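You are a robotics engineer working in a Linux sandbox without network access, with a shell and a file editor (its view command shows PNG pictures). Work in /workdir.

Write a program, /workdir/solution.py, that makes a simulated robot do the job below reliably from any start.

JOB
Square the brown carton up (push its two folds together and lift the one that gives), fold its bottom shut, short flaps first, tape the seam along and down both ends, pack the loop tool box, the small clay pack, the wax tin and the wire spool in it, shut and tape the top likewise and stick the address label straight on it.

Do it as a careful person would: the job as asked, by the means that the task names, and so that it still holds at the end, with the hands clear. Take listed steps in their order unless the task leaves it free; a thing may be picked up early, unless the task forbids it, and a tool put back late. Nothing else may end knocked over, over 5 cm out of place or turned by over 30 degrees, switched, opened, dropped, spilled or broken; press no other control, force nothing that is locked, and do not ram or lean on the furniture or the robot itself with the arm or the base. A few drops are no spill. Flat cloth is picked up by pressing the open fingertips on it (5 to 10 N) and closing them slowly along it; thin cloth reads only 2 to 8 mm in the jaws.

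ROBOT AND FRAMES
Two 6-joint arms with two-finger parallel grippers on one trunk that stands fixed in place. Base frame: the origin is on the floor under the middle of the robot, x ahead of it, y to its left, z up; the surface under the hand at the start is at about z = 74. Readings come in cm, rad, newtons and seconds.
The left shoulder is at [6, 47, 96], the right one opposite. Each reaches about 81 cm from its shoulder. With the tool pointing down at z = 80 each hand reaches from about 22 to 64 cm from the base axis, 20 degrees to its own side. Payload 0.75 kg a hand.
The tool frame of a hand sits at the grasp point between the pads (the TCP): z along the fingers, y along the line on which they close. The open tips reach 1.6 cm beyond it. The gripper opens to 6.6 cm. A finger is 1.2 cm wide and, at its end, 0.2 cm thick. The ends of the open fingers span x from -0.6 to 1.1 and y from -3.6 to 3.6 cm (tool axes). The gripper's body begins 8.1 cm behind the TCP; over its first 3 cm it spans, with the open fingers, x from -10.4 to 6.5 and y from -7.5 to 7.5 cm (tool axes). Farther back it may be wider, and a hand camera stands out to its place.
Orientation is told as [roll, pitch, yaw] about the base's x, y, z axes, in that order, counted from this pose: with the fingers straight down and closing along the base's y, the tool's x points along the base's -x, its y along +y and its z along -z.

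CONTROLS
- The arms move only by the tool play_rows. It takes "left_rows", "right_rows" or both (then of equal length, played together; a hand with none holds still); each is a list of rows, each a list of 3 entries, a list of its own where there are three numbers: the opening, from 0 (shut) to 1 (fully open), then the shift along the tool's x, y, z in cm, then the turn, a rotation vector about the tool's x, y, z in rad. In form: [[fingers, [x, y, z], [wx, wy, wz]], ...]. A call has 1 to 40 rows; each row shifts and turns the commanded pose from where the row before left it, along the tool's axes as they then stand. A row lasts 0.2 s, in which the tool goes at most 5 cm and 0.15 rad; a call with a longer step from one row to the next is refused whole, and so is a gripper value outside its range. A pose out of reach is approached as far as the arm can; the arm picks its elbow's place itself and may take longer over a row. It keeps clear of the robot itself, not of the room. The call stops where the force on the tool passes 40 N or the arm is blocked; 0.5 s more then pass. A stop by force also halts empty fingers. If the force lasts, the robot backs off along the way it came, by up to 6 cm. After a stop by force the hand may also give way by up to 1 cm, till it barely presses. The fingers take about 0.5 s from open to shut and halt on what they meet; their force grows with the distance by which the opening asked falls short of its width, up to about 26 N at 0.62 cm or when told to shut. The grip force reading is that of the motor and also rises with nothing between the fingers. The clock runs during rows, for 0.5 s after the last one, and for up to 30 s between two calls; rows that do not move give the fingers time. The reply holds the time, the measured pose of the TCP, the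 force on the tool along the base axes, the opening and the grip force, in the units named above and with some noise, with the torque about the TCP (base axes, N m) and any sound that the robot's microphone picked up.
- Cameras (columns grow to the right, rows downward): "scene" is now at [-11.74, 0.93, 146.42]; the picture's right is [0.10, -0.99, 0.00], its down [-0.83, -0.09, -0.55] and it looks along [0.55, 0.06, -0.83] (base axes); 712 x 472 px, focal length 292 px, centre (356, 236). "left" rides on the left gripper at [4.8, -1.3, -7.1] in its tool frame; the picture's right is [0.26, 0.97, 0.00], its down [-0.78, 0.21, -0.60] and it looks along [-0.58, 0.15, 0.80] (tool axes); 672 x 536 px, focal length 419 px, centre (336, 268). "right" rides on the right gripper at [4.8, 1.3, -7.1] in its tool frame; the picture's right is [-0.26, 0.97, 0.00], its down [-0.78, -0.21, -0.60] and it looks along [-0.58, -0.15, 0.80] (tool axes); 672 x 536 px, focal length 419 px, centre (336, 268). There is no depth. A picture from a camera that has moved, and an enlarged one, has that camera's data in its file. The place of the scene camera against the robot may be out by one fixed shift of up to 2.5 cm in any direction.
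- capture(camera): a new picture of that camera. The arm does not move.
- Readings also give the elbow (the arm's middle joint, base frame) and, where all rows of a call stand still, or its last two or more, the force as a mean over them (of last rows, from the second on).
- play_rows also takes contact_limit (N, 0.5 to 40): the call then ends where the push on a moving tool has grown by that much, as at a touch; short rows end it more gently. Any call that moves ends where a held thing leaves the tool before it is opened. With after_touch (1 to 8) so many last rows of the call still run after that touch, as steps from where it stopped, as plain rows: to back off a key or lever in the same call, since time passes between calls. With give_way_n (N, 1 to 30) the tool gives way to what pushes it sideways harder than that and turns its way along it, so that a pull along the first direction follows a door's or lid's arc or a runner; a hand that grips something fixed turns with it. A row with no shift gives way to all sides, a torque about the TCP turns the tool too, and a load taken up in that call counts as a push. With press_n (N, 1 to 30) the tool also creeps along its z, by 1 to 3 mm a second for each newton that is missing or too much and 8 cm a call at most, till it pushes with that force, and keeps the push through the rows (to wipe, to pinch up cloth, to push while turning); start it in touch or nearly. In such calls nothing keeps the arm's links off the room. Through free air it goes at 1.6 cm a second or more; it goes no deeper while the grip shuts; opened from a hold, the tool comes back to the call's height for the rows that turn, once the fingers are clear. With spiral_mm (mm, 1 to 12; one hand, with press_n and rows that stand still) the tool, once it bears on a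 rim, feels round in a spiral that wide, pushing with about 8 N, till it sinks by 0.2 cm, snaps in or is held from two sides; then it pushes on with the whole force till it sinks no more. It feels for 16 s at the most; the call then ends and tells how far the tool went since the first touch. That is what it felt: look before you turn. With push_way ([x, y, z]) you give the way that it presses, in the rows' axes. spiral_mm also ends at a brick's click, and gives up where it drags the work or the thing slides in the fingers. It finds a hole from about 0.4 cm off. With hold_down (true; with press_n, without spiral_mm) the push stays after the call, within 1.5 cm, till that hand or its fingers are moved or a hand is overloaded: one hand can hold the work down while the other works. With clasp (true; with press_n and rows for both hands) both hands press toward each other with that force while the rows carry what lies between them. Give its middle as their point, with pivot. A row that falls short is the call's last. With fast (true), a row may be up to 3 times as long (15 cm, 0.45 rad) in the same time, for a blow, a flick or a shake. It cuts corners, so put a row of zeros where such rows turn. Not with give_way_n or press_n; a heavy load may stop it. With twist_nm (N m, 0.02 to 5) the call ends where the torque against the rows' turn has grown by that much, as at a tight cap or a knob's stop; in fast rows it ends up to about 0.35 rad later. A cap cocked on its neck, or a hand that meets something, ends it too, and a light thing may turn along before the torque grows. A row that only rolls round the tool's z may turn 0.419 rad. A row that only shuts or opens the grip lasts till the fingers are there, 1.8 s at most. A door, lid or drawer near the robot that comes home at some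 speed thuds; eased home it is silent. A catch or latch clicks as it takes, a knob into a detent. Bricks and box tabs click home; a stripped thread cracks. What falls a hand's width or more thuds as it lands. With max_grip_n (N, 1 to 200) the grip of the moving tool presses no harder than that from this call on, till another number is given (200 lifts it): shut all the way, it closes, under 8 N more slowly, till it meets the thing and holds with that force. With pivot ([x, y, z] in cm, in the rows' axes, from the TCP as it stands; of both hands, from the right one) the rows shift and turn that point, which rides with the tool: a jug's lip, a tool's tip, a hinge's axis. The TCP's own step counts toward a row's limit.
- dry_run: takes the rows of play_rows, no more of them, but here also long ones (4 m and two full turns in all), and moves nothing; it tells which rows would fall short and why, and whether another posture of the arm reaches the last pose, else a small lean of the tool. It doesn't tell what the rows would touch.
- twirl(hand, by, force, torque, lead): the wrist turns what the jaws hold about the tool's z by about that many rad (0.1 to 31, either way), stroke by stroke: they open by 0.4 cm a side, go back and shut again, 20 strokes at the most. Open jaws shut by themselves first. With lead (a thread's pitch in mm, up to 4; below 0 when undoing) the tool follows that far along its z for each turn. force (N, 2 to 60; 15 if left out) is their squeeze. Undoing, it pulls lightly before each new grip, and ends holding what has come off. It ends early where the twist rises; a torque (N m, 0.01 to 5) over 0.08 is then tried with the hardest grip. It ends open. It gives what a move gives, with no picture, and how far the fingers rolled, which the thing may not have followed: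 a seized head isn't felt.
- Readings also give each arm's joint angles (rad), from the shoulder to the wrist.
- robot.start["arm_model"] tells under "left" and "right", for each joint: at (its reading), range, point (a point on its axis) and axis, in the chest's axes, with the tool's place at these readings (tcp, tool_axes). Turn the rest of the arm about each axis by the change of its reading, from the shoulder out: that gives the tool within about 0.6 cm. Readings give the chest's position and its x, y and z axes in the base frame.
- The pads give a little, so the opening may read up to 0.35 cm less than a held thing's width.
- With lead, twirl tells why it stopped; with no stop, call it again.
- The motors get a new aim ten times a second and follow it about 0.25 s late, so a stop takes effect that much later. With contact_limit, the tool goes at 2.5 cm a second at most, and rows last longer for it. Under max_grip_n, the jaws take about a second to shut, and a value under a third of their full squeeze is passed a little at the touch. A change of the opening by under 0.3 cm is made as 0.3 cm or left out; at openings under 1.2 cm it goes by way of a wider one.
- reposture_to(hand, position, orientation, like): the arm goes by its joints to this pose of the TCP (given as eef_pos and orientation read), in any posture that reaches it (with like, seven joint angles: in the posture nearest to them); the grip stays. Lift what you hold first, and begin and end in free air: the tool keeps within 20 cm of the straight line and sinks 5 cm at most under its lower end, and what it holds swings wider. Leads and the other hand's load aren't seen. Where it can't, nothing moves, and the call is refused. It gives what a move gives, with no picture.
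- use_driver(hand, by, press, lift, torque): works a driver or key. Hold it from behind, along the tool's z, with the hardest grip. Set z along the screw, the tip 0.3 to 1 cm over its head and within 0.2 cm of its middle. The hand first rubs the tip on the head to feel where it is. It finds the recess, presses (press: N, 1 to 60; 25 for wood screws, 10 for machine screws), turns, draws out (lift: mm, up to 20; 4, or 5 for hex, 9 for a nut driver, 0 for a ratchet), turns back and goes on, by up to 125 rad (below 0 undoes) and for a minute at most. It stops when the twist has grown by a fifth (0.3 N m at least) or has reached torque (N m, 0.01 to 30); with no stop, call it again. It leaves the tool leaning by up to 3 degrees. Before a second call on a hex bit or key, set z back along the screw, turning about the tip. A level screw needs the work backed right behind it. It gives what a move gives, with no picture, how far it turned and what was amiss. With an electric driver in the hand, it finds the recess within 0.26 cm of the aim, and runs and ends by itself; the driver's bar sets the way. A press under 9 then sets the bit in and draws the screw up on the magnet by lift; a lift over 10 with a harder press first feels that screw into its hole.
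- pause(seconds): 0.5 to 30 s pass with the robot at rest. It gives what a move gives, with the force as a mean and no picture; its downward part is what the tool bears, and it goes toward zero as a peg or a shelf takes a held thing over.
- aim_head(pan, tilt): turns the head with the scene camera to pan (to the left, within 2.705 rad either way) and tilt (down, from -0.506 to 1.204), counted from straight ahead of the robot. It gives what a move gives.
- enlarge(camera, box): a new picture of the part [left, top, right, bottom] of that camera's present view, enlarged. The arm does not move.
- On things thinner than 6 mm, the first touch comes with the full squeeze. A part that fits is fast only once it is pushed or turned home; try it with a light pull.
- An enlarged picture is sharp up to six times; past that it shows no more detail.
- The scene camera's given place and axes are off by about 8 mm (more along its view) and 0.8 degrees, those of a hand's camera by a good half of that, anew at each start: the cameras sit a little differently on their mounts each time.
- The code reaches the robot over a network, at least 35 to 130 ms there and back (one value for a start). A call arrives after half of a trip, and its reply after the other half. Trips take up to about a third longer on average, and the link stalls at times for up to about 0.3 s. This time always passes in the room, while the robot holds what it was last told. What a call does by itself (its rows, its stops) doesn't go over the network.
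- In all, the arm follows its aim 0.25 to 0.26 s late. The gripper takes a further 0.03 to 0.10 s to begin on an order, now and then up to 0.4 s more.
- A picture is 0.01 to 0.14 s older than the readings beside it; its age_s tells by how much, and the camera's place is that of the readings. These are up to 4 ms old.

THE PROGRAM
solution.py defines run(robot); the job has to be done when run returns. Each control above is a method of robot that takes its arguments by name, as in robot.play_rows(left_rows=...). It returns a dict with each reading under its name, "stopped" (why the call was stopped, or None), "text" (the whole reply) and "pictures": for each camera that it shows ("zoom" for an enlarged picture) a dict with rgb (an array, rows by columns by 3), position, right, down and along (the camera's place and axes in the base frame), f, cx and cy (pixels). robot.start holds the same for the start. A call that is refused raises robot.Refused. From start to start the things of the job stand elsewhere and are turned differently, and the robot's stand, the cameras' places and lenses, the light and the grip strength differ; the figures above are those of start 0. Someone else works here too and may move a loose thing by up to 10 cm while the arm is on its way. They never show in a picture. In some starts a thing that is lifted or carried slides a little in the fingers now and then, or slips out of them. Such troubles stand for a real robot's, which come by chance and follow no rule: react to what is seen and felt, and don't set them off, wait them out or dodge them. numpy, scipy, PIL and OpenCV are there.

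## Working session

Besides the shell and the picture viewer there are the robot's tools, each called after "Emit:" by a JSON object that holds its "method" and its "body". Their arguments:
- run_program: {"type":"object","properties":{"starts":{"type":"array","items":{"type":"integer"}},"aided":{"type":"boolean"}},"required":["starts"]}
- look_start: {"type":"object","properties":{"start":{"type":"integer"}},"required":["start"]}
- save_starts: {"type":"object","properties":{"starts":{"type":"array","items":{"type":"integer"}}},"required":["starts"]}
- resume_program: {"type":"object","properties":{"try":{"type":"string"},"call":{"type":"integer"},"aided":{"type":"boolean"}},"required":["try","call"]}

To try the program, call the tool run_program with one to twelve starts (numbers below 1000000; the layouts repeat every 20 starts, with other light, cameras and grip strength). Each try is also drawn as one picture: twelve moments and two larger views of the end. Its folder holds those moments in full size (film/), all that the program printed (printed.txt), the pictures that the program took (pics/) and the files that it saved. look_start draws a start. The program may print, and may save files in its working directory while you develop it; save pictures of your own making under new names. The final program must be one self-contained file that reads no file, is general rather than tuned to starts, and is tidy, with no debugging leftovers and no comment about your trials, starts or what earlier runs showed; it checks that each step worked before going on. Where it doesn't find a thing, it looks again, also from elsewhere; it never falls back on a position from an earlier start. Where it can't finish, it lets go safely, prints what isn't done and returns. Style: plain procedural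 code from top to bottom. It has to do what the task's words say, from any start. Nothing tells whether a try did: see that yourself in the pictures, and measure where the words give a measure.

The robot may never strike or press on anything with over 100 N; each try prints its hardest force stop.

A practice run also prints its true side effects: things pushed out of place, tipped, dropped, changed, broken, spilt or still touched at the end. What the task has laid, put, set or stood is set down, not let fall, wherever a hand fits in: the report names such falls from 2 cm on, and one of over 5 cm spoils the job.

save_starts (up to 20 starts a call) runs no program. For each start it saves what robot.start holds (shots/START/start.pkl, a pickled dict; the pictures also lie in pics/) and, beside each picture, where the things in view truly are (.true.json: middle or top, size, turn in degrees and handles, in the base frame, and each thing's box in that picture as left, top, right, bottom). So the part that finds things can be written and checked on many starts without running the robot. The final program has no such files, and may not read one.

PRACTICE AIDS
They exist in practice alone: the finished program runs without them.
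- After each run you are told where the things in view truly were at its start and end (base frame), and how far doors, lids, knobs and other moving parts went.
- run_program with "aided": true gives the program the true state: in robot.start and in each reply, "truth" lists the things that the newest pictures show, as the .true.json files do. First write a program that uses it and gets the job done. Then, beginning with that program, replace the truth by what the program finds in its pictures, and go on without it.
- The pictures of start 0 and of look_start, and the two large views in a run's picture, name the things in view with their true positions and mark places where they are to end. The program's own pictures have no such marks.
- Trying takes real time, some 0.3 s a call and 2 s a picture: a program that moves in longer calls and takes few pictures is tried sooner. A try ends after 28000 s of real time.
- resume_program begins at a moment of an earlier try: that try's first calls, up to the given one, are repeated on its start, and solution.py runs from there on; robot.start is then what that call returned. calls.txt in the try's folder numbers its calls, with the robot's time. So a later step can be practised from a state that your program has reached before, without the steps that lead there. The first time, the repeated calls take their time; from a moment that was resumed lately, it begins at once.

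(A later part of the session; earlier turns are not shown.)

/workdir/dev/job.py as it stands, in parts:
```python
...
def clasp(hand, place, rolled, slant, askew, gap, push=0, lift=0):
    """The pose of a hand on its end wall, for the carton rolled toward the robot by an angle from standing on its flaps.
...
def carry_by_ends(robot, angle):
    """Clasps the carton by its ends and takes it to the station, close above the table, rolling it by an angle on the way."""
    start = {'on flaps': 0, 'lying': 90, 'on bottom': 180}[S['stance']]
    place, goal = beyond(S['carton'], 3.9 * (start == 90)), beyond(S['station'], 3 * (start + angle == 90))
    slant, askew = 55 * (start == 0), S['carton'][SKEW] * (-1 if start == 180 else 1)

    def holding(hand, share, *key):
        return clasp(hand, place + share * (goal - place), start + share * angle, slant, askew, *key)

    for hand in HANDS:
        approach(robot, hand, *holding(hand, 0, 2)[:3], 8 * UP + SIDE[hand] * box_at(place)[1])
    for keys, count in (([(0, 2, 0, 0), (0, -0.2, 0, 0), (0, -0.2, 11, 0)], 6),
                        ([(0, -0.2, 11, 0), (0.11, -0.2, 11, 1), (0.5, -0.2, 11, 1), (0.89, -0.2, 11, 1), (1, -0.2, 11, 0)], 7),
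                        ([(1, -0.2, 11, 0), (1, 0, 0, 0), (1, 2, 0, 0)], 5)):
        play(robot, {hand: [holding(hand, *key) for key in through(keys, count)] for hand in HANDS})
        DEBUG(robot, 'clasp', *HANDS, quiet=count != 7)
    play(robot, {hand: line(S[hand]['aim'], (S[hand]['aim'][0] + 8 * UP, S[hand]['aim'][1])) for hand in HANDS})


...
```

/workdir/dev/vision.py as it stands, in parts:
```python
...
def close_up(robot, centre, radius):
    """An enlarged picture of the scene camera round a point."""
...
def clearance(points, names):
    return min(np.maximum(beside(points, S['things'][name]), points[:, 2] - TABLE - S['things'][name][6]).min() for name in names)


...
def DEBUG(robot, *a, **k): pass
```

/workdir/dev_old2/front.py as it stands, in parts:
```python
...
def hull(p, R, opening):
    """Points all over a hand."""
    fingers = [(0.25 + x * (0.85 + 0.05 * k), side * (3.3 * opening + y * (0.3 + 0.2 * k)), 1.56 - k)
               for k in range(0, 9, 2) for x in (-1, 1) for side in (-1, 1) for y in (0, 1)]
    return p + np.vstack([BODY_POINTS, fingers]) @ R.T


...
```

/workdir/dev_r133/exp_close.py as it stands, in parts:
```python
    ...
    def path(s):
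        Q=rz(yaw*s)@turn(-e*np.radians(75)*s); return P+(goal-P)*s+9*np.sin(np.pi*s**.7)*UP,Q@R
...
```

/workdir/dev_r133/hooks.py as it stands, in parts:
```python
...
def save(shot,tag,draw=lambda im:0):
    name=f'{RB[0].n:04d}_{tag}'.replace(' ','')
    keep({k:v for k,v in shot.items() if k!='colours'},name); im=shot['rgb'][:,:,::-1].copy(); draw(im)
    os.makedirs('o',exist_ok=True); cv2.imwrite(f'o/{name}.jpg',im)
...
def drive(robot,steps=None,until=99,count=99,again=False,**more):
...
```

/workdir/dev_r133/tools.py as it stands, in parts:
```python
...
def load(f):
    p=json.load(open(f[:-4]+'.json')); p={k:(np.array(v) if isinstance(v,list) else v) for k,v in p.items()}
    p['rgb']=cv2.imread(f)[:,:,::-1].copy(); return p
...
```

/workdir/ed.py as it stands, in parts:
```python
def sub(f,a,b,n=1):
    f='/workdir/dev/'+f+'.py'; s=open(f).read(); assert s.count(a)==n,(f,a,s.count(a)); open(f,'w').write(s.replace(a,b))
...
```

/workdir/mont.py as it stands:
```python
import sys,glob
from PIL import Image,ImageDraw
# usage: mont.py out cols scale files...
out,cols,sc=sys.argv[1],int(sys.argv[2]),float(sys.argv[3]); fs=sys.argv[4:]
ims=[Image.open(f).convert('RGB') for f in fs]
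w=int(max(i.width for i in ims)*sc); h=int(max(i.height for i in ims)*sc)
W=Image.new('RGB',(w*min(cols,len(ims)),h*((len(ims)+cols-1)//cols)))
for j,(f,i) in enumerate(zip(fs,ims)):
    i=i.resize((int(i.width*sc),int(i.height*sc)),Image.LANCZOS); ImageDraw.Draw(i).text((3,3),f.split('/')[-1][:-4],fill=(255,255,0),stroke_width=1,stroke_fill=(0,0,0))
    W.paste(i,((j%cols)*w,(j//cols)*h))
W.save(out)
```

```bash
cd /workdir; for s in 120 140 160; do echo "--- $s"; sed -n '/== done 7/,$p' runs/135_start$s/log.txt | grep -v "^where\|note stance\|tint" | cut -c1-170 | head -22; done; echo; grep -B8 -A4 "STOP" runs/135_start180/log.txt | cut -c1-190 | head -30; ls runs/135_start120/o | tail -22 | tr '\n' ' '
```

```text
--- 120
== done 7 tape the bottom tries 2 call 354 t 767.3 gun [48.3, -38.1] 7.0
[361] gun 0.89 [0. 0.] [ 51.6 -36.2   8.6] next 0.54
== done 8 leave the tape gun lying in its place tries 1 call 361 t 775.9
[367] carton [ 34.4 -10.8  15.2   0.8  90.   90.   90.   90. ] 0.57 1.00 rb102
[379] clasp l tip [30.6  1.1 84.6] e [ 0.5  0.3 -0. ] er [0. 0. 0.] F [-2. 16.  4.] w 0.74 q [0.9 0.4 2.  1.7 0.4 1.1]
[379] clasp r tip [ 35.5 -21.5  84.8] e [ 0.  -0.1  0.1] er [-0.  4. -1.] F [  4. -19.  13.] w 6.6 q [ 0.1  0.7  2.   1.4  1.6 -2.1]
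[387] carton [ 29.6 -11.4  12.4   4.7   0.    0.    0.    0. ] 0.32 0.97 rb102
[390] carton [ 29.4 -11.5  12.    4.5   0.    0.    0.    0. ] 0.39 0.97 rb102
  [391] TEXT ['left hand out of reach, approached as far as the arm can: row 28 (row 28: the arm is stretched; short by 1.0 cm and 0.0 rad)']
[395] carton [ 28.8 -11.2  11.6  -1.5   0.    0.    0.    0. ] 0.19 0.95 rb102
[395] MISHAP the carton was not found
[395] at l tip [ 24.7  55.2 108.6] e [-0.   0.2  0.1] er [ 0.  0. -0.] F [4. 1. 4.] w 0.78 q [-0.4 -0.5  1.9 -0.   1.7 -0.4]
[395] at r tip [ 24.5 -55.1 108.3] e [-0.2 -0.1 -0.1] er [ 1. -0. -0.] F [ 2. -1. -0.] w 6.6 q [-0.4 -0.5  1.9  0.   1.7 -0.4]
[414] carton [ 29.5 -11.3  12.2   4.9   0.    0.    0.    0. ] 0.31 0.97 rb102 rt1
[417] carton [ 29.5 -11.5  12.    4.5   0.    0.    0.    0. ] 0.39 0.97 rb102 rt1
[421] carton [ 29.9 -10.9  11.4  -1.7   0.    0.    0.    0. ] 0.27 0.82 rb102
[421] MISHAP the carton was not found
[421] at l tip [ 25.   54.8 108.4] e [ 0.2 -0.2 -0.1] er [-0.  0. -0.] F [5. 0. 3.] w 3.97 q [-0.4 -0.5  1.9  0.   1.7 -0.4]
[421] at r tip [ 24.8 -55.  108.6] e [ 0.1 -0.   0.1] er [ 0. -0. -0.] F [-0. -0. -1.] w 6.6 q [-0.4 -0.5  1.9  0.   1.7 -0.4]
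[440] carton [ 29.6 -11.4  12.    4.3   0.    0.    0.    0. ] 0.32 0.97 rb102 rt1
[443] carton [ 29.5 -11.4  11.8   4.5   0.    0.    0.    0. ] 0.39 0.97 rb102 rt1
  [444] TEXT ['left hand out of reach, approached as far as the arm can: row 28 (row 28: the arm is stretched; short by 1.1 cm and 0.0 rad)']
--- 140
== done 7 tape the bottom tries 2 call 371 t 775.2 gun [48.2, -38.2] 6.0
[378] gun 0.87 [0. 0.] [ 51.6 -36.4   6.8] next 0.48
== done 8 leave the tape gun lying in its place tries 1 call 378 t 783.8
[384] carton [ 34.8 -11.   17.6  -1.9  90.   90.   90.   90. ] 0.60 1.00 rb103
[394] clasp l tip [30.   0.8 84.9] e [-0.1  0.   0.3] er [-0. -1. -0.] F [-4. 14.  5.] w 0.71 q [0.9 0.4 2.  1.7 0.4 1.1]
[394] clasp r tip [ 35.7 -21.7  85.1] e [ 0.3 -0.3  0.5] er [ 1.  2. -1.] F [  4. -21.  16.] w 6.6 q [ 0.1  0.8  2.   1.4  1.6 -2.1]
[402] carton [ 29.  -11.4  15.9  -2.4  90.   90.   90.   90. ] 0.56 0.99 
[411] clasp l tip [27.9  0.5 81.6] e [-0.2  0.2  0. ] er [-0.  0.  0.] F [-3. 12.  2.] w 0.78 q [1.  0.5 2.1 2.  0.4 0.8]
[411] clasp r tip [ 33.7 -22.   81.9] e [ 0.3 -0.1  0.3] er [ 0.  0. -0.] F [ -2. -16.  10.] w 6.56 q [ 0.1  0.8  2.1  1.4  1.5 -2.9]
[419] carton [33.9 -9.8 12.9  2.6  0.   0.   0.   0. ] 0.62 0.99 rt1
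== done 9 turn it over tries 3 call 419 t 872.6
--- 160
== done 7 tape the bottom tries 2 call 372 t 785.8 gun [48.4, -38.4] 8.0
[379] gun 0.83 [0. 0.] [ 51.6 -36.6   8.6] next 0.49
== done 8 leave the tape gun lying in its place tries 1 call 379 t 794.5
[385] carton [ 34.2 -11.   16.1  -2.1  90.   90.   90.   90. ] 0.61 1.00 rb103
[396] clasp l tip [30.3  1.1 84.4] e [ 0.2  0.3 -0.2] er [0. 0. 0.] F [-4. 21.  5.] w 0.83 q [0.9 0.4 2.  1.7 0.4 1.1]
[396] clasp r tip [ 35.  -21.6  84.8] e [-0.4 -0.2  0.1] er [-0.  3.  1.] F [ -1. -21.  17.] w 6.46 q [ 0.1  0.8  2.   1.4  1.6 -2.1]
[404] carton [ 32.2 -10.6  13.5  -3.2  90.   90.   90.   90. ] 0.59 1.00 
[415] clasp l tip [27.9  0.5 81.6] e [-0.1  0.2 -0. ] er [-0.  0.  0.] F [-2. 13.  4.] w 0.83 q [1.  0.5 2.1 2.  0.4 0.8]
[415] clasp r tip [ 33.8 -22.   82. ] e [ 0.4 -0.1  0.4] er [ 0.  0. -1.] F [ -1. -16.  10.] w 6.56 q [ 0.1  0.8  2.1  1.4  1.5 -2.9]
[423] carton [ 33.9 -10.   12.9   3.    0.    0.    0.    0. ] 0.64 0.98 rt0
== done 9 turn it over tries 3 call 423 t 885.9

[106] loop tool box 0.82 0.83 [46.1 33.2 85.5] ('err', array([-0.3,  0.4]), 0)
[106] clay pack 0.82 0.72 [33.4 31.4 -0.4] ('err', array([-0.4,  0.3]), 0)
[106] wire spool 0.93 0.98 [ 63.8  35.8 -80. ] ('err', array([-0.3,  0.5]), 17)
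[106] wax tin 0.75 0.49 [ 46.4  16.2 -80. ] ('err', array([-0.3,  0.2]), -5)
== done 2 make room tries 2 call 106 t 202.6
[109] goal flat is [  47.1   -9.8 -109.3]
[118] goal flat is [ 37.9 -11.8 -89.4]
[126] goal flat is [ 37.7 -11.9 -82.1]
  [134] STOP stopped in row 17 (right hand): the force on the tool passed its limit at 40 N (the readings are from after the stop); the commanded pose is now the m
[134] MISHAP stopped in row 17 (right hand): the force on the tool passed its limit at 40 N (the readings are from after the stop); the commanded pose is now the measured one
[134] at l tip [35.1  7.  74.3] e [-0.   0.1  0.1] er [ 0. -0.  0.] F [ 0.  1. -1.] w 4.99 q [0.8 0.6 2.  1.6 0.4 1. ]
[134] at r tip [ 39.4 -21.2  87.4] e [ 1.4 -7.8  0.1] er [ 0. -1.  0.] F [ 3. -0.  0.] w 4.99 q [ 0.6  0.3  1.8  0.1  1.  -1.1]
where both:283 < push_open:299 < square_up:357
--
[177] pressed r tip [38.4 -8.7 84.7] e [0.5 0.2 1.8] er [ 1. -1. -0.] F [ -5. -11.  17.] w 3.51 q [0.8 0.5 1.5 0.3 0.9 0.4]
[182] carton [ 38.1 -10.1  11.7   0.2   0.    0.    0.    0. ] 0.00 0.00 rb0
== done 3 square the carton up tries 4 call 182 t 390.4
[185] carton [ 38.  -10.1  11.7   0.    0.    0.    0.    0. ] 0.61 0.99 rb0
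[200] carton [ 36.1 -12.7  14.6   0.1   1.   -2.5   0.    0. ] 0.63 0.99 rb0 fb1
== done 4 stand it up tries 1 call 200 t 425.3
[203] carton [ 36.  -12.6  14.6  -0.3   1.   -3.   -1.5 -73.5] 0.59 0.98 rb0 fb1
[227] nip 6 r tip [ 30.9 -20.7  87.5] e [-0.   0.4  0.3] er [ 1.  0. -0.] F [1. 4. 5.] w 4.03 q [0.6 0.1 2.1 0.5 0.8 0. ]
  [228] STOP stopped in row 5 (right hand): the held thing left the tool; the commanded pose is now the measured one
  [232] STOP stopped in row 13 (right hand): the held thing left the tool; the commanded pose is now the measured one
[234] carton [ 34.1 -10.3  14.8   0.4 -11.2 -11.2  -1.5 150. ] 0.63 0.99 rb163 rt0 fb-11 ft1 bb-11 bt0 lw88
[242] nip 6 l tip [28.4 -1.9 88.2] e [-0.  -0.3  0.7] er [-1. -1. -1.] F [ 4. -7.  2.] w 4.03 q [ 1.1  0.5  1.4  0.1  1.  -1.8]
  [243] STOP stopped in row 5 (left hand): the held thing left the tool; the commanded pose is now the measured one
  [244] STOP stopped in row 1 (left hand): the held thing left the tool; the commanded pose is now the measured one
[250] carton [ 34.4 -10.2  18.2  -2.4 -10.5 -13.  103.5 106. ] 0.67 0.98 rb105
== done 5 fold the bottom's short flaps tries 1 call 250 t 541.7
0395_carton.jpg 0396_mishap.jpg 0411_tint.jpg 0414_carton.jpg 0417_carton.jpg 0421_carton.jpg 0422_mishap.jpg 0437_tint.jpg 0440_carton.jpg 0443_carton.jpg 0448_carton.jpg 0449_mishap.jpg 0464_tint.jpg 0467_carton.jpg 0470_carton.jpg 0474_carton.jpg 0475_mishap.jpg 0490_tint.jpg 0493_carton.jpg 0496_carton.jpg 0500_carton.jpg 0501_mishap.jpg 
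```

```bash
cd /workdir; O=runs/135_start120/o; python3 mont.py v/a.png 3 0.55 $O/0367_carton.jpg $O/0387_carton.jpg $O/0396_mishap.jpg runs/135_start140/o/0402_carton.jpg runs/135_start160/o/0404_carton.jpg $(ls runs/135_start180/o/*mishap.jpg | head -1); python3 - <<'E'
import pickle,numpy as np
np.set_printoptions(precision=1,suppress=True,linewidth=200)
for s,a,b in ((120,368,383),(140,385,398)):
    for r in pickle.load(open(f'/workdir/runs/135_start{s}/rec.pkl','rb')):
        if a<=r[0]<=b: print(s,r[0],*[f'{h[0]} e{h[0]-h[1]} F{h[2].round()}' for h in r[2:]])
E
grep -h "TEXT\|STOP" runs/135_start120/log.txt | tail -12 | cut -c1-140
```

```text
120 368 [33.4  4.4 95.5] e[0.2 0.1 1.1] F[1. 0. 2.] [ 24.7 -55.1 108.2] e[-0.1 -0.1 -0.2] F[3. 0. 2.]
120 369 [33.7  3.2 87.6] e[ 0.2 -0.2  1.2] F[ 2. -1.  0.] [ 24.7 -55.1 108.2] e[-0.1 -0.1 -0.2] F[3. 0. 2.]
120 370 [33.4  3.5 86.1] e[-0.1  0.1 -0.3] F[ 0. -0.  2.] [ 24.7 -55.1 108.2] e[-0.1 -0.1 -0.2] F[ 2. -1.  1.]
120 371 [33.4  3.2 86.5] e[ 0.  -0.2  0.1] F[ 4. -4. -2.] [ 24.7 -55.1 108.2] e[-0.1 -0.1 -0.2] F[ 2. -1.  1.]
120 372 [33.3  3.5 86.2] e[-0.2  0.1 -0.2] F[ 1. -2. -3.] [ 24.7 -55.2 108.2] e[-0.1 -0.2 -0.2] F[ 2. -1.  1.]
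120 373 [33.3  3.6 86.2] e[-0.2  0.2 -0.2] F[ 2. -3. -3.] [ 41.  -23.9  95. ] e[ 0.2 -0.   0.6] F[-6. -1.  3.]
120 374 [33.3  3.6 86.3] e[-0.2  0.2 -0.1] F[ 1. -2. -3.] [ 41.  -22.9  87.1] e[0.5 0.  0.7] F[-5. -1.  4.]
120 375 [33.3  3.6 86.3] e[-0.2  0.2 -0.1] F[ 2. -2. -2.] [ 40.7 -22.9  86.8] e[0.1 0.  0.4] F[-3. -1. 11.]
120 376 [33.3  3.6 86.3] e[-0.2  0.2 -0.1] F[ 1. -2. -3.] [ 40.7 -22.9  86.8] e[0.1 0.  0.4] F[-1. -1. 14.]
120 377 [33.2  3.5 86.3] e[-0.2  0.2 -0.1] F[ 1. -2. -2.] [ 40.7 -22.9  86.8] e[0.1 0.  0.4] F[ 3. -0. 19.]
120 378 [34.1  1.3 86.6] e[0.1 0.  0.2] F[-6. 16.  1.] [ 40.5 -21.   86.7] e[ 0.5 -0.2  0.3] F[  8. -13.   8.]
120 379 [30.6  1.1 84.6] e[ 0.5  0.3 -0. ] F[-2. 16.  4.] [ 35.5 -21.5  84.8] e[ 0.  -0.1  0.1] F[  4. -19.  13.]
120 380 [29.7  2.9 84.7] e[ 0.1 -0.   0. ] F[ 3. -5. -4.] [ 35.2 -23.5  84. ] e[-0.7  0.1 -0.6] F[-4.  1.  3.]
120 381 [29.7  3.2 92.4] e[ 0.2  0.2 -0.3] F[-0.  0. -3.] [ 35.8 -23.7  91.8] e[-0.2 -0.1 -0.9] F[ 6. -1. -4.]
120 382 [ 24.9  55.  108.4] e[ 0.2 -0.  -0. ] F[-0. -1. -4.] [ 35.7 -23.7  91.9] e[-0.2 -0.1 -0.7] F[ 3.  0. -4.]
120 383 [ 24.8  55.2 108.6] e[0.  0.2 0.2] F[ 1. -0. -2.] [ 24.7 -55.1 108.4] e[-0.  -0.1 -0. ] F[ 4. -1.  5.]
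140 385 [33.1  4.1 95.4] e[ 0.2 -0.   1. ] F[1. 0. 3.] [ 24.4 -55.3 108.4] e[-0.4 -0.3 -0. ] F[ 3. -1.  2.]
140 386 [33.6  3.  87.4] e[ 0.3 -0.2  1. ] F[-0.  0.  1.] [ 24.3 -55.3 108.4] e[-0.4 -0.3 -0.1] F[ 2. -1.  1.]
140 387 [33.3  3.1 86.4] e[ 0.1 -0.1 -0. ] F[ 2. -1.  0.] [ 24.3 -55.3 108.4] e[-0.4 -0.3 -0.1] F[ 2. -1.  1.]
140 388 [33.2  3.1 86.3] e[-0.1 -0.1 -0.1] F[2. 1. 1.] [ 42.  -24.   95.5] e[ 0.2 -0.2  1.1] F[-3. -0.  3.]
140 389 [33.2  3.1 86.3] e[-0.1 -0.  -0.1] F[1. 0. 1.] [ 41.8 -22.8  87.6] e[0.3 0.  1.2] F[-4. -2.  2.]
140 390 [33.2  3.1 86.2] e[-0.1 -0.  -0.2] F[0. 0. 1.] [ 41.7 -22.7  86.7] e[0.2 0.1 0.3] F[-7. -2. 11.]
140 391 [33.2  3.1 86.1] e[-0.1  0.  -0.3] F[-0. -1.  1.] [ 41.6 -22.7  86.7] e[0.1 0.1 0.3] F[-4.  1. 15.]
140 392 [33.2  3.1 86.1] e[-0.1  0.  -0.3] F[-0.  0. -0.] [ 41.6 -22.7  86.7] e[0.1 0.1 0.3] F[-0.  2. 17.]
140 393 [34.2  1.1 86.8] e[0.3 0.  0.4] F[-7. 21.  3.] [ 41.4 -21.   86.7] e[ 0.6 -0.2  0.3] F[ 10. -20.   7.]
140 394 [30.   0.8 84.9] e[-0.1  0.   0.3] F[-4. 14.  5.] [ 35.7 -21.7  85.1] e[ 0.3 -0.3  0.5] F[  4. -21.  16.]
140 395 [29.6  2.8 84.6] e[ 0.  -0.1 -0.1] F[ 3. -5. -3.] [ 35.4 -23.4  84. ] e[-0.5  0.1 -0.7] F[-5.  0.  2.]
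140 396 [29.7  3.  92.4] e[ 0.1  0.1 -0.2] F[-1. -0. -3.] [ 35.8 -23.6  91.8] e[-0.2 -0.1 -0.9] F[ 5.  2. -4.]
140 397 [ 24.8  55.4 108.2] e[ 0.   0.4 -0.3] F[ 1.  0. -2.] [ 35.7 -23.6  91.9] e[-0.2 -0.1 -0.8] F[ 3.  1. -3.]
140 398 [ 24.7  55.5 108.3] e[-0.   0.5 -0.1] F[ 1.  1. -2.] [ 24.4 -55.1 108.5] e[-0.3 -0.1  0.1] F[ 4. -1.  3.]
  [302] TEXT ['heard: rip']
  [303] TEXT ['heard: rip']
  [312] TEXT ['heard: rip']
  [313] TEXT ['heard: rip']
  [314] TEXT ['heard: rip']
  [315] TEXT ['heard: rip']
  [316] TEXT ['heard: rip']
  [317] TEXT ['heard: rip']
  [326] TEXT ['heard: rip, rip']
  [330] TEXT ['heard: snap']
  [391] TEXT ['left hand out of reach, approached as far as the arm can: row 28 (row 28: the arm is stretched; short by 1.0 cm and 0.0 rad)'
  [444] TEXT ['left hand out of reach, approached as far as the arm can: row 28 (row 28: the arm is stretched; short by 1.1 cm and 0.0 rad)'
```

View /workdir/v/a.png

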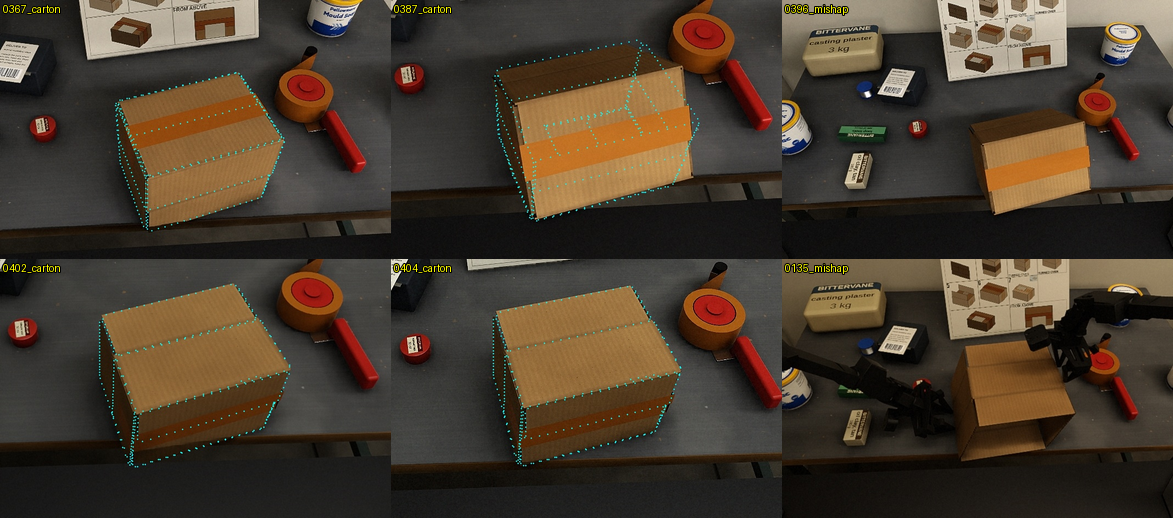

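```bash
cd /workdir; python3 - <<'E'
import pickle,glob,re,numpy as np
np.set_printoptions(precision=1,suppress=True,linewidth=200)
for d in sorted(glob.glob('runs/13[035]_*')+glob.glob('runs/12[4-9]_*')):
    try: t=open(d+'/log.txt').read()
    except: continue
    m=re.search(r'== done 8.*?\n(.*?)== (done|FAILED) 9 turn it over tries (\d)',t,re.S)
    if not m: continue
    b=m[1]; cs=re.findall(r'\] carton \[(.*?)\]',b); rs=re.findall(r'\[(\d+)\] clasp r tip .*? er \[(.*?)\] F \[(.*?)\]',b)
    if not rs: continue
    rec={r[0]:r for r in pickle.load(open(d+'/rec.pkl','rb'))}
    n=int(rs[0][0]); pre=rec.get(n-2)
    st=pickle.load(open(d+'/ck_9.pkl','rb'))[1]
    c=[np.array(x.split(),float)[:4] for x in cs]
    print(d[5:],m[3],'gun',st['gun'][:2].round(),'c0',c[0],'Fz',pre and pre[3][2][2].round(),'er',rs[0][1],'lying-st',c[1][:2]-st['station'][:2] if len(c)>1 else '', 'end',c[-1][:2]-st['station'][:2])
E
```

```text
133_start104 3 gun [ 54. -47.] c0 [ 36.3 -12.2  23.8  -1.9] Fz 2.0 er -0.  0. -1. lying-st [-1.1 -0.2] end [-0.2  0. ]
133_start105 3 gun [ 48. -42.] c0 [ 34.9 -12.1  17.2  -0.8] Fz 2.0 er -0.  0. -1. lying-st [-0.3  0. ] end [0.3 0.1]
133_start106 3 gun [ 48. -41.] c0 [ 34.8 -11.4  15.4   1.7] Fz 1.0 er -0. -0. -0. lying-st [-0.4  0.1] end [0.1 0.4]
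133_start110 3 gun [ 46. -41.] c0 [ 33.5 -10.6  11.1   0. ] Fz -5.0 er -0. -0.  0. lying-st [-0.7  0. ] end [0.1 0.4]
133_start112 3 gun [ 52. -42.] c0 [ 35.2 -10.9  22.1  -2.2] Fz -3.0 er  0.  0. -0. lying-st [-0.8  0.2] end [0.1 0.4]
133_start113 3 gun [ 52. -41.] c0 [ 34.3 -11.   14.6  -1.5] Fz 4.0 er -0. -0. -1. lying-st [-0.5  0.1] end [0.9 0.6]
133_start114 3 gun [ 52. -48.] c0 [ 34.8 -11.3  18.4  -0.8] Fz -4.0 er -0.  0. -0. lying-st [-0.8 -0.2] end [-0.1  0. ]
133_start115 3 gun [ 49. -47.] c0 [ 34.4 -10.8  19.7  -2.4] Fz -3.0 er -0.  0. -0. lying-st [-0.9  0. ] end [0.  0.3]
133_start116 3 gun [ 53. -47.] c0 [ 34.4 -11.   18.2  -1.7] Fz 2.0 er -0. -0.  0. lying-st [-0.5  0. ] end [0.3 0.1]
133_start117 3 gun [ 53. -46.] c0 [ 34.9 -11.4  18.2  -1.9] Fz 2.0 er -0.  0. -1. lying-st [-0.8  0. ] end [0.3 0.2]
133_start118 3 gun [ 53. -47.] c0 [ 34.8 -11.   22.3  -3. ] Fz -5.0 er -0.  0. -0. lying-st [-0.9 -0.1] end [0.4 0.4]
133_start119 3 gun [ 47. -42.] c0 [ 34.1 -10.7  13.1  -0.2] Fz 3.0 er -0. -0. -0. lying-st [-0.6  0. ] end [0.3 0.4]
135_start120 6 gun [ 52. -36.] c0 [ 34.4 -10.8  15.2   0.8] Fz 19.0 er -0.  4. -1. lying-st [-3.9 -1. ] end [-3.9 -0.4]
135_start140 3 gun [ 52. -36.] c0 [ 34.8 -11.   17.6  -1.9] Fz 17.0 er  1.  2. -1. lying-st [-4.5 -1. ] end [0.4 0.6]
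135_start160 3 gun [ 52. -37.] c0 [ 34.2 -11.   16.1  -2.1] Fz 16.0 er -0.  3.  1. lying-st [-1.3 -0.2] end [0.4 0.4]
135_start180 3 gun [ 52. -36.] c0 [ 34.2 -11.   16.3  -0.9] Fz 16.0 er -0.  3. -0. lying-st [-9.7 -1.5] end [-0.1 -0.2]
```

```bash
cd /workdir; cat > /tmp/e.py <<'E'
import sys; sys.path.insert(0,'/workdir')
from ed import *
sub('job',"""    slant, askew = 55 * (start == 0), S['carton'][SKEW] * (-1 if start == 180 else 1)

    def holding(hand, share, *key):
        return clasp(hand, place + share * (goal - place), start + share * angle, slant, askew, *key)

""","""    askew = S['carton'][SKEW] * (-1 if start == 180 else 1)

    def room(slant):
        return min(2, clearance(hull(*clasp('right', place, start, slant, askew, 2)[:3]), ('roll', 'handle')))

    def holding(hand, share, *key):
        return clasp(hand, place + share * (goal - place), start + share * angle, slant, askew, *key)

    slant = 0 if start else max((55, 65, 75, 82), key=room)
    DEBUG(robot, 'note', 'slant of clasp', slant, room(slant))
""")
E
python3 /tmp/e.py; sed -n 299p dev/front.py | cut -c1-100; python3 - <<'E'
import pickle,glob,re,numpy as np
np.set_printoptions(precision=1,suppress=True,linewidth=200)
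for d in ('runs/135_start180','runs/135_start160'):
    t=open(d+'/log.txt').read()
    print(re.findall(r'== done [23].*',t), re.findall(r'\[\d+\] carton.*',t)[:3])
    n=int(re.findall(r'\[(\d+)\] goal flat is',t)[-1])
    for r in pickle.load(open(d+'/rec.pkl','rb')):
        if n+4<=r[0]<=n+12: print(d[-3:],r[0],*[f'{h[0]} e{h[0]-h[1]} F{h[2].round()}' for h in r[2:]])
E
python3 -c "
import cv2,glob
f=sorted(glob.glob('/workdir/runs/135_start180/s/*mishap.png'))[0]; im=cv2.imread(f); cv2.imwrite('/workdir/v/a.png',cv2.resize(im,None,fx=1.4,fy=1.4))"; grep -l "passed its limit\|was blocked" runs/1[23]*/printed.txt | wc -l; grep -h "passed its limit\|was blocked" runs/1[23][0-9]_*/printed.txt | cut -c1-130 | sort | uniq -c | sort -rn | head -20
```

```text
    both([lifted, (angle + 20, 0, 1.3, -0.05, 38, 5), (angle + 40, 0, 1.5, -0.05, 38, 3), (100, 0, 1
['== done 2 make room tries 2 call 106 t 202.6', '== done 3 square the carton up tries 4 call 182 t 390.4'] ['[154] carton [ 39.  -15.3  11.3 -64.4   0.    0.    0.    0. ] 0.00 0.00 rb0 bb0', '[171] carton [ 38.6 -12.6  11.5 -19.4   0.    0.    0.    0. ] 0.00 0.00 rb0 bb0', '[182] carton [ 38.1 -10.1  11.7   0.2   0.    0.    0.    0. ] 0.00 0.00 rb0']
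180 130 [34.9  8.1 75.1] e[-0.1  0.2 -0.1] F[ 1. -0.  1.] [ 40.2 -32.4  87.9] e[-0.4 -0.2 -0.3] F[-3. -2.  0.]
180 131 [34.9  8.1 75. ] e[-0.1  0.2 -0.2] F[ 0. -1.  1.] [ 40.6 -32.2  75.2] e[ 0.  -0.1 -0. ] F[ 1. -0.  2.]
180 132 [35.2  6.5 74.2] e[-0.   0.   0.2] F[-6. 27. -1.] [ 40.9 -31.5  74.1] e[ 0.5 -0.7  0.2] F[  7. -28.   2.]
180 133 [35.1  6.6 74.1] e[-0.1  0.1  0.1] F[ 0. 11.  8.] [ 40.3 -28.6  82.4] e[ 0.3 -0.6  0.4] F[  1. -15.   4.]
180 134 [35.1  7.  74.3] e[-0.   0.1  0.1] F[ 0.  1. -1.] [ 39.4 -21.2  87.4] e[ 1.4 -7.8  0.1] F[ 3. -0.  0.]
['== done 2 make room tries 2 call 107 t 206.9', '== done 3 square the carton up tries 3 call 168 t 364.4'] ['[157] carton [ 36.   -3.8   8.2 -16.9   0.    0.    0.    0. ] 0.00 0.00 ', '[168] carton [35.6 -1.1  8.6 -4.2  0.   0.   0.   0. ] 0.00 0.00 ', '[171] carton [35.6 -1.1  8.6 -4.2  0.   0.   0.   0. ] 0.61 0.98 ']
160 141 [34.7  7.7 75.2] e[ 0.1 -0.2  0. ] F[-2.  2.  1.] [ 24.7 -54.8 108.4] e[-0.1  0.2 -0.1] F[ 2. -1.  1.]
160 142 [34.7  8.1 75.1] e[ 0.   0.1 -0.1] F[ 4. -4. -3.] [ 24.7 -54.8 108.4] e[-0.1  0.2 -0.1] F[ 3. -1. -0.]
160 143 [34.6  8.1 75.1] e[-0.   0.2 -0.1] F[ 3. -4. -4.] [ 40.1 -32.4  88.5] e[-0.1 -0.3  0.3] F[1. 0. 2.]
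160 144 [34.6  8.2 75. ] e[-0.   0.3 -0.2] F[ 2. -2. -3.] [ 40.2 -32.1  75.6] e[0.  0.  0.4] F[2. 0. 2.]
160 145 [34.6  8.2 75.1] e[-0.   0.3 -0.1] F[ 2. -3. -2.] [ 40.3 -32.2  75. ] e[ 0.  -0.1 -0.2] F[-4. -2.  3.]
160 146 [34.6  8.2 75.1] e[-0.   0.3 -0.1] F[ 2. -4. -2.] [ 40.2 -32.   75.2] e[-0.   0.1 -0. ] F[-2.  0. -4.]
160 147 [34.8  6.9 74.1] e[0.  0.3 0.2] F[-6. 30. -0.] [ 40.4 -31.   74.1] e[ 0.4 -0.3  0.1] F[  3. -27.  -1.]
160 148 [35.   6.9 74.2] e[0.2 0.4 0.2] F[-0. 12.  5.] [ 40.  -28.3  82.3] e[ 0.3 -0.3  0.3] F[ -2. -16.   5.]
160 149 [35.   7.2 74.4] e[0.2 0.2 0.1] F[-0.  7.  4.] [ 38.3 -13.7  88.1] e[ 0.7 -0.5  0.8] F[ -3. -13.   8.]
14
      3 While trying to leave the tape gun lying in its place: stopped in row 10 (right hand): the force on the tool passed its limit at 5
      3 While trying to leave the tape gun lying in its place: stopped in row 10 (right hand): the force on the tool passed its limit at 4
      2 While trying to square the carton up: stopped in row 16 (right hand): the force on the tool passed its limit at 40 N (the readings
      1 While trying to turn it over: stopped in row 5 (right hand): the arm was blocked (hand on something outside); the commanded pose i
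      1 While trying to turn it over: stopped in row 2 (right hand): the arm was blocked (hand on something outside); the commanded pose i
      1 While trying to square the carton up: stopped in row 32 (right hand): the force on the tool passed its limit at 62 N (the readings
      1 While trying to square the carton up: stopped in row 17 (right hand): the force on the tool passed its limit at 40 N (the readings
      1 While trying to square the carton up: stopped in row 17 (right hand): the arm was blocked (hand on something outside); the command
      1 While trying to spread its long flaps: stopped in row 1 (right hand): the force on the tool passed its limit at 48 N (the readings
      1 While trying to leave the tape gun lying in its place: stopped in row 9 (right hand): the force on the tool passed its limit at 49
      1 While trying to leave the tape gun lying in its place: stopped in row 4 (right hand): the force on the tool passed its limit at 45
      1 While trying to leave the tape gun lying in its place: stopped in row 2 (right hand): the force on the tool passed its limit at 52
      1 While trying to leave the tape gun lying in its place: stopped in row 2 (right hand): the force on the tool passed its limit at 50
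      1 While trying to fold the top's short flaps: stopped in row 10 (right hand): the force on the tool passed its limit at 50 N (the re
```

View /workdir/v/a.png

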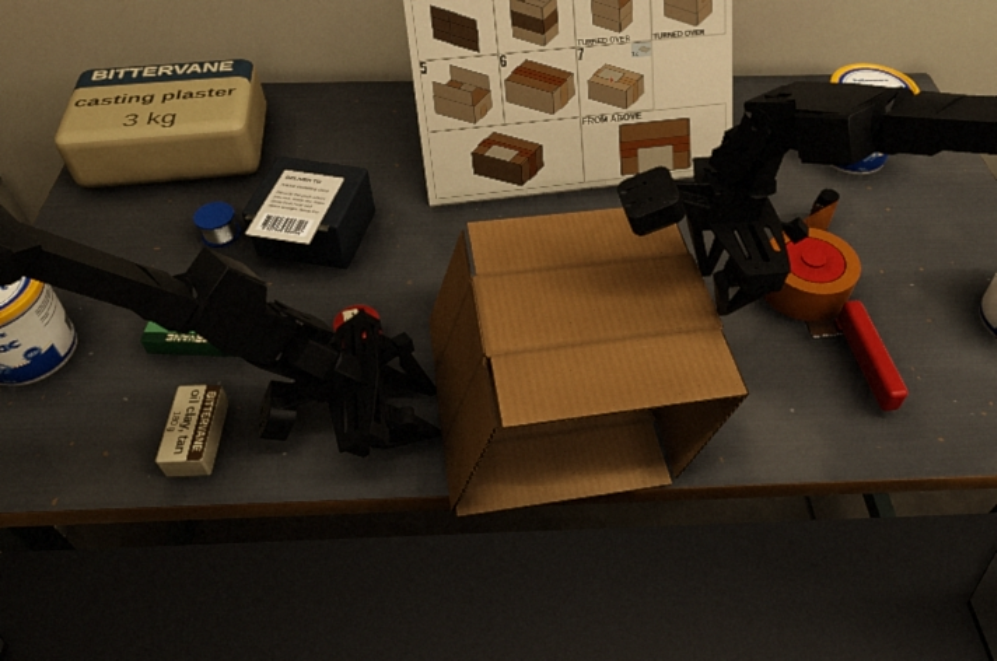

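```bash
cd /workdir; cat > solution.py <<'E'
import sys; sys.path.insert(0,'/workdir/dev')
from hooks import *
orig=front.play
def play(robot,paths,**k):
    n=max(map(len,paths.values()))
    if len(paths)==2 and n==24:
        for i in range(0,24,2):
            orig(robot,{h:p[i:i+2] for h,p in paths.items()},**k); st(f'piece {i}',*HANDS)
            if 12<=i<=18: save(close_up(robot,vec(38,-12,TABLE+8),24),'pic')
    else: orig(robot,paths,**k)
front.play=play
def run(robot): drive(robot,count=1)
E
printf "135_start180 2\n135_start120 8\n135_start140 8\n135_start180 8\n" > resume.txt; grep -h "== done 8" runs/135_start1[248]0/log.txt
```

```text
== done 8 leave the tape gun lying in its place tries 1 call 361 t 775.9
== done 8 leave the tape gun lying in its place tries 1 call 378 t 783.8
== done 8 leave the tape gun lying in its place tries 1 call 396 t 835.1
```

Emit:
{"method": "resume_program", "body": {"try": "135_start180", "call": 106, "aided": true}}

```text
start 180: the program ran to its end; ended at 437 s after 114 calls; force stops 0; side effects: none; picture: runs/136_start180/film.png
truly, at the start (base frame, cm): loop tool box middle [46.4, 32.8, 75.2], turned 85.0 degrees; brown carton inside top [46.0, -1.6, 81.8], turned -109.0 degrees; small clay pack middle [29.3, 13.8, 75.6], turned 82.0 degrees; wax tin middle [46.7, 16.0, 75.3], turned -165.0 degrees; wire spool middle [64.1, 35.3, 75.7], turned 173.0 degrees; address label middle [60.9, 23.7, 81.5], turned -104.0 degrees; brown carton back bottom flap middle [36.8, -14.3, 75.1], turned to 0.0 degrees (shut 90.0, open 0.0); brown carton front bottom flap middle [41.8, -0.1, 74.2], turned to 0.0 degrees (shut 90.0, open 0.0); brown carton left bottom flap middle [43.4, 3.0, 74.8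], turned to 0.0 degrees (shut 90.0, open 0.0); brown carton back wall middle [45.0, -17.2, 75.1], turned to 178.0 degrees (shut 90.0, open 0.0); brown carton left wall middle [51.1, 0.3, 74.8], turned to 2.0 degrees (shut 90.0, open 0.0); brown carton back top flap middle [53.1, -20.0, 75.1], turned to 0.0 degrees (shut 90.0, open 0.0); brown carton front top flap middle [58.1, -5.9, 74.2], turned to 0.0 degrees (shut 90.0, open 0.0); brown carton left top flap middle [58.9, -2.5, 74.8], turned to 0.0 degrees (shut 90.0, open 0.0); lid middle [46.0, 52.5, 84.6], turned -90.0 degrees; label feeder middle [63.4, 23.1, 77.7], turned -104.0 degrees
truly, at the end (base frame, cm): brown carton middle [36.1, -2.2, 74.2], turned -82.0 degrees; loop tool box middle [46.4, 32.8, 75.2], turned 85.0 degrees; small clay pack middle [33.8, 31.1, 75.6], turned -180.0 degrees; wax tin middle [47.1, 17.1, 75.3], turned -168.0 degrees; wire spool middle [64.1, 35.3, 75.7], turned 173.0 degrees; address label middle [60.9, 23.7, 81.5], turned -104.0 degrees; lid middle [46.0, 52.5, 84.6], turned -90.0 degrees; lid middle [46.0, -62.0, 84.6], turned -90.0 degrees; shellac tub middle [46.0, 52.5, 79.4], turned -90.0 degrees; clay slip tub middle [46.0, -62.0, 79.4], turned -90.0 degrees
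truly, parts that move: brown carton back bottom flap turns from 90 (shut) to 0 (open) degrees: 0 at the start, 0 to 0.2 on the way, 0.2 at the end; brown carton front bottom flap turns from 90 (shut) to 0 (open) degrees: 0 at the start, 0 to 0 on the way, 0 at the end; brown carton left bottom flap turns from 90 (shut) to 0 (open) degrees: 0 at the start, 0 to 0.1 on the way, 0.1 at the end; brown carton back wall turns from 90 (shut) to 0 (open) degrees: 178 at the start, 45 to 178 on the way, 89.6 at the end; brown carton left wall turns from 90 (shut) to 0 (open) degrees: 2 at the start, 2 to 135 on the way, 90.4 at the end; brown carton back top flap turns from 90 (shut) to 0 (open) degrees: 0 at the start, 0 to 0.2 on the way, 0.2 at the end; brown carton front top flap turns from 90 (shut) to 0 (open) degrees: 0 at the start, 0 to 0.6 on the way, 0.6 at the end; brown carton left top flap turns from 90 (shut) to 0 (open) degrees: 0 at the start, 0 to 0.1 on the way, 0 at the end
```

Emit:
{"method": "resume_program", "body": {"try": "135_start120", "call": 361, "aided": true}}

```text
start 120: the program ran to its end; ended at 865 s after 41 calls; force stops 0; side effects: none; picture: runs/137_start120/film.png
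truly, at the start (base frame, cm): brown carton middle [50.0, -3.0, 74.2], turned -110.0 degrees; loop tool box middle [46.4, 32.8, 75.2], turned 85.0 degrees; brown carton inside top [46.0, -1.6, 81.8], turned -110.0 degrees; small clay pack middle [29.3, 13.8, 75.6], turned 82.0 degrees; wax tin middle [46.7, 15.9, 75.3], turned -165.0 degrees; wire spool middle [64.1, 35.3, 75.7], turned 173.0 degrees; address label middle [60.9, 23.7, 81.5], turned -104.0 degrees; brown carton back bottom flap middle [36.8, -14.3, 75.1], turned to 0.0 degrees (shut 90.0, open 0.0); brown carton back wall middle [45.0, -17.2, 75.1], turned to 178.0 degrees (shut 90.0, open 0.0); brown carton front bottom flap middle [41.8, -0.2, 74.2], turned to 0.0 degrees (shut 90.0, open 0.0); brown carton left bottom flap middle [43.4, 3.0, 74.8], turned to 0.0 degrees (shut 90.0, open 0.0); brown carton left wall middle [51.1, 0.3, 74.8], turned to 2.0 degrees (shut 90.0, open 0.0); brown carton back top flap middle [53.1, -20.1, 75.1], turned to 0.0 degrees (shut 90.0, open 0.0); brown carton front top flap middle [58.1, -5.9, 74.2], turned to 0.0 degrees (shut 90.0, open 0.0); brown carton left top flap middle [58.9, -2.5, 74.8], turned to 0.0 degrees (shut 90.0, open 0.0); red tape gun middle [48.4, -38.3, 76.9], turned 5.0 degrees
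truly, at the end (base frame, cm): brown carton middle [41.8, -8.8, 79.0], turned -77.0 degrees; loop tool box middle [46.4, 32.8, 75.2], turned 85.0 degrees; small clay pack middle [34.0, 31.1, 75.6], turned 179.0 degrees; wax tin middle [47.2, 17.0, 75.3], turned -168.0 degrees; wire spool middle [64.1, 35.3, 75.7], turned 173.0 degrees; address label middle [60.9, 23.7, 81.5], turned -104.0 degrees; lid middle [46.0, 52.5, 84.6], turned -90.0 degrees; lid middle [46.0, -62.0, 84.6], turned -90.0 degrees; shellac tub middle [46.0, 52.5, 79.4], turned -90.0 degrees; clay slip tub middle [46.0, -62.0, 79.4], turned -90.0 degrees; brown carton right top flap middle [36.8, -21.4, 87.2], turned to -0.0 degrees (shut 90.0, open 0.0)
truly, parts that move: brown carton back bottom flap turns from 90 (shut) to 0 (open) degrees: 0 at the start, -25.2 to 91 on the way, 90.9 at the end; brown carton back wall turns from 90 (shut) to 0 (open) degrees: 178 at the start, 45 to 178 on the way, 90.2 at the end; brown carton front bottom flap turns from 90 (shut) to 0 (open) degrees: 0 at the start, -23.7 to 90.9 on the way, 90.8 at the end; brown carton left bottom flap turns from 90 (shut) to 0 (open) degrees: 0 at the start, 0 to 157.3 on the way, 98.2 at the end; brown carton left wall turns from 90 (shut) to 0 (open) degrees: 2 at the start, 2 to 135 on the way, 89.8 at the end; brown carton back top flap turns from 90 (shut) to 0 (open) degrees: 0 at the start, -0.5 to 3.6 on the way, 0.2 at the end; brown carton front top flap turns from 90 (shut) to 0 (open) degrees: 0 at the start, 0 to 3 on the way, 0.9 at the end; brown carton left top flap turns from 90 (shut) to 0 (open) degrees: 0 at the start, 0 to 0 on the way, 0 at the end
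```

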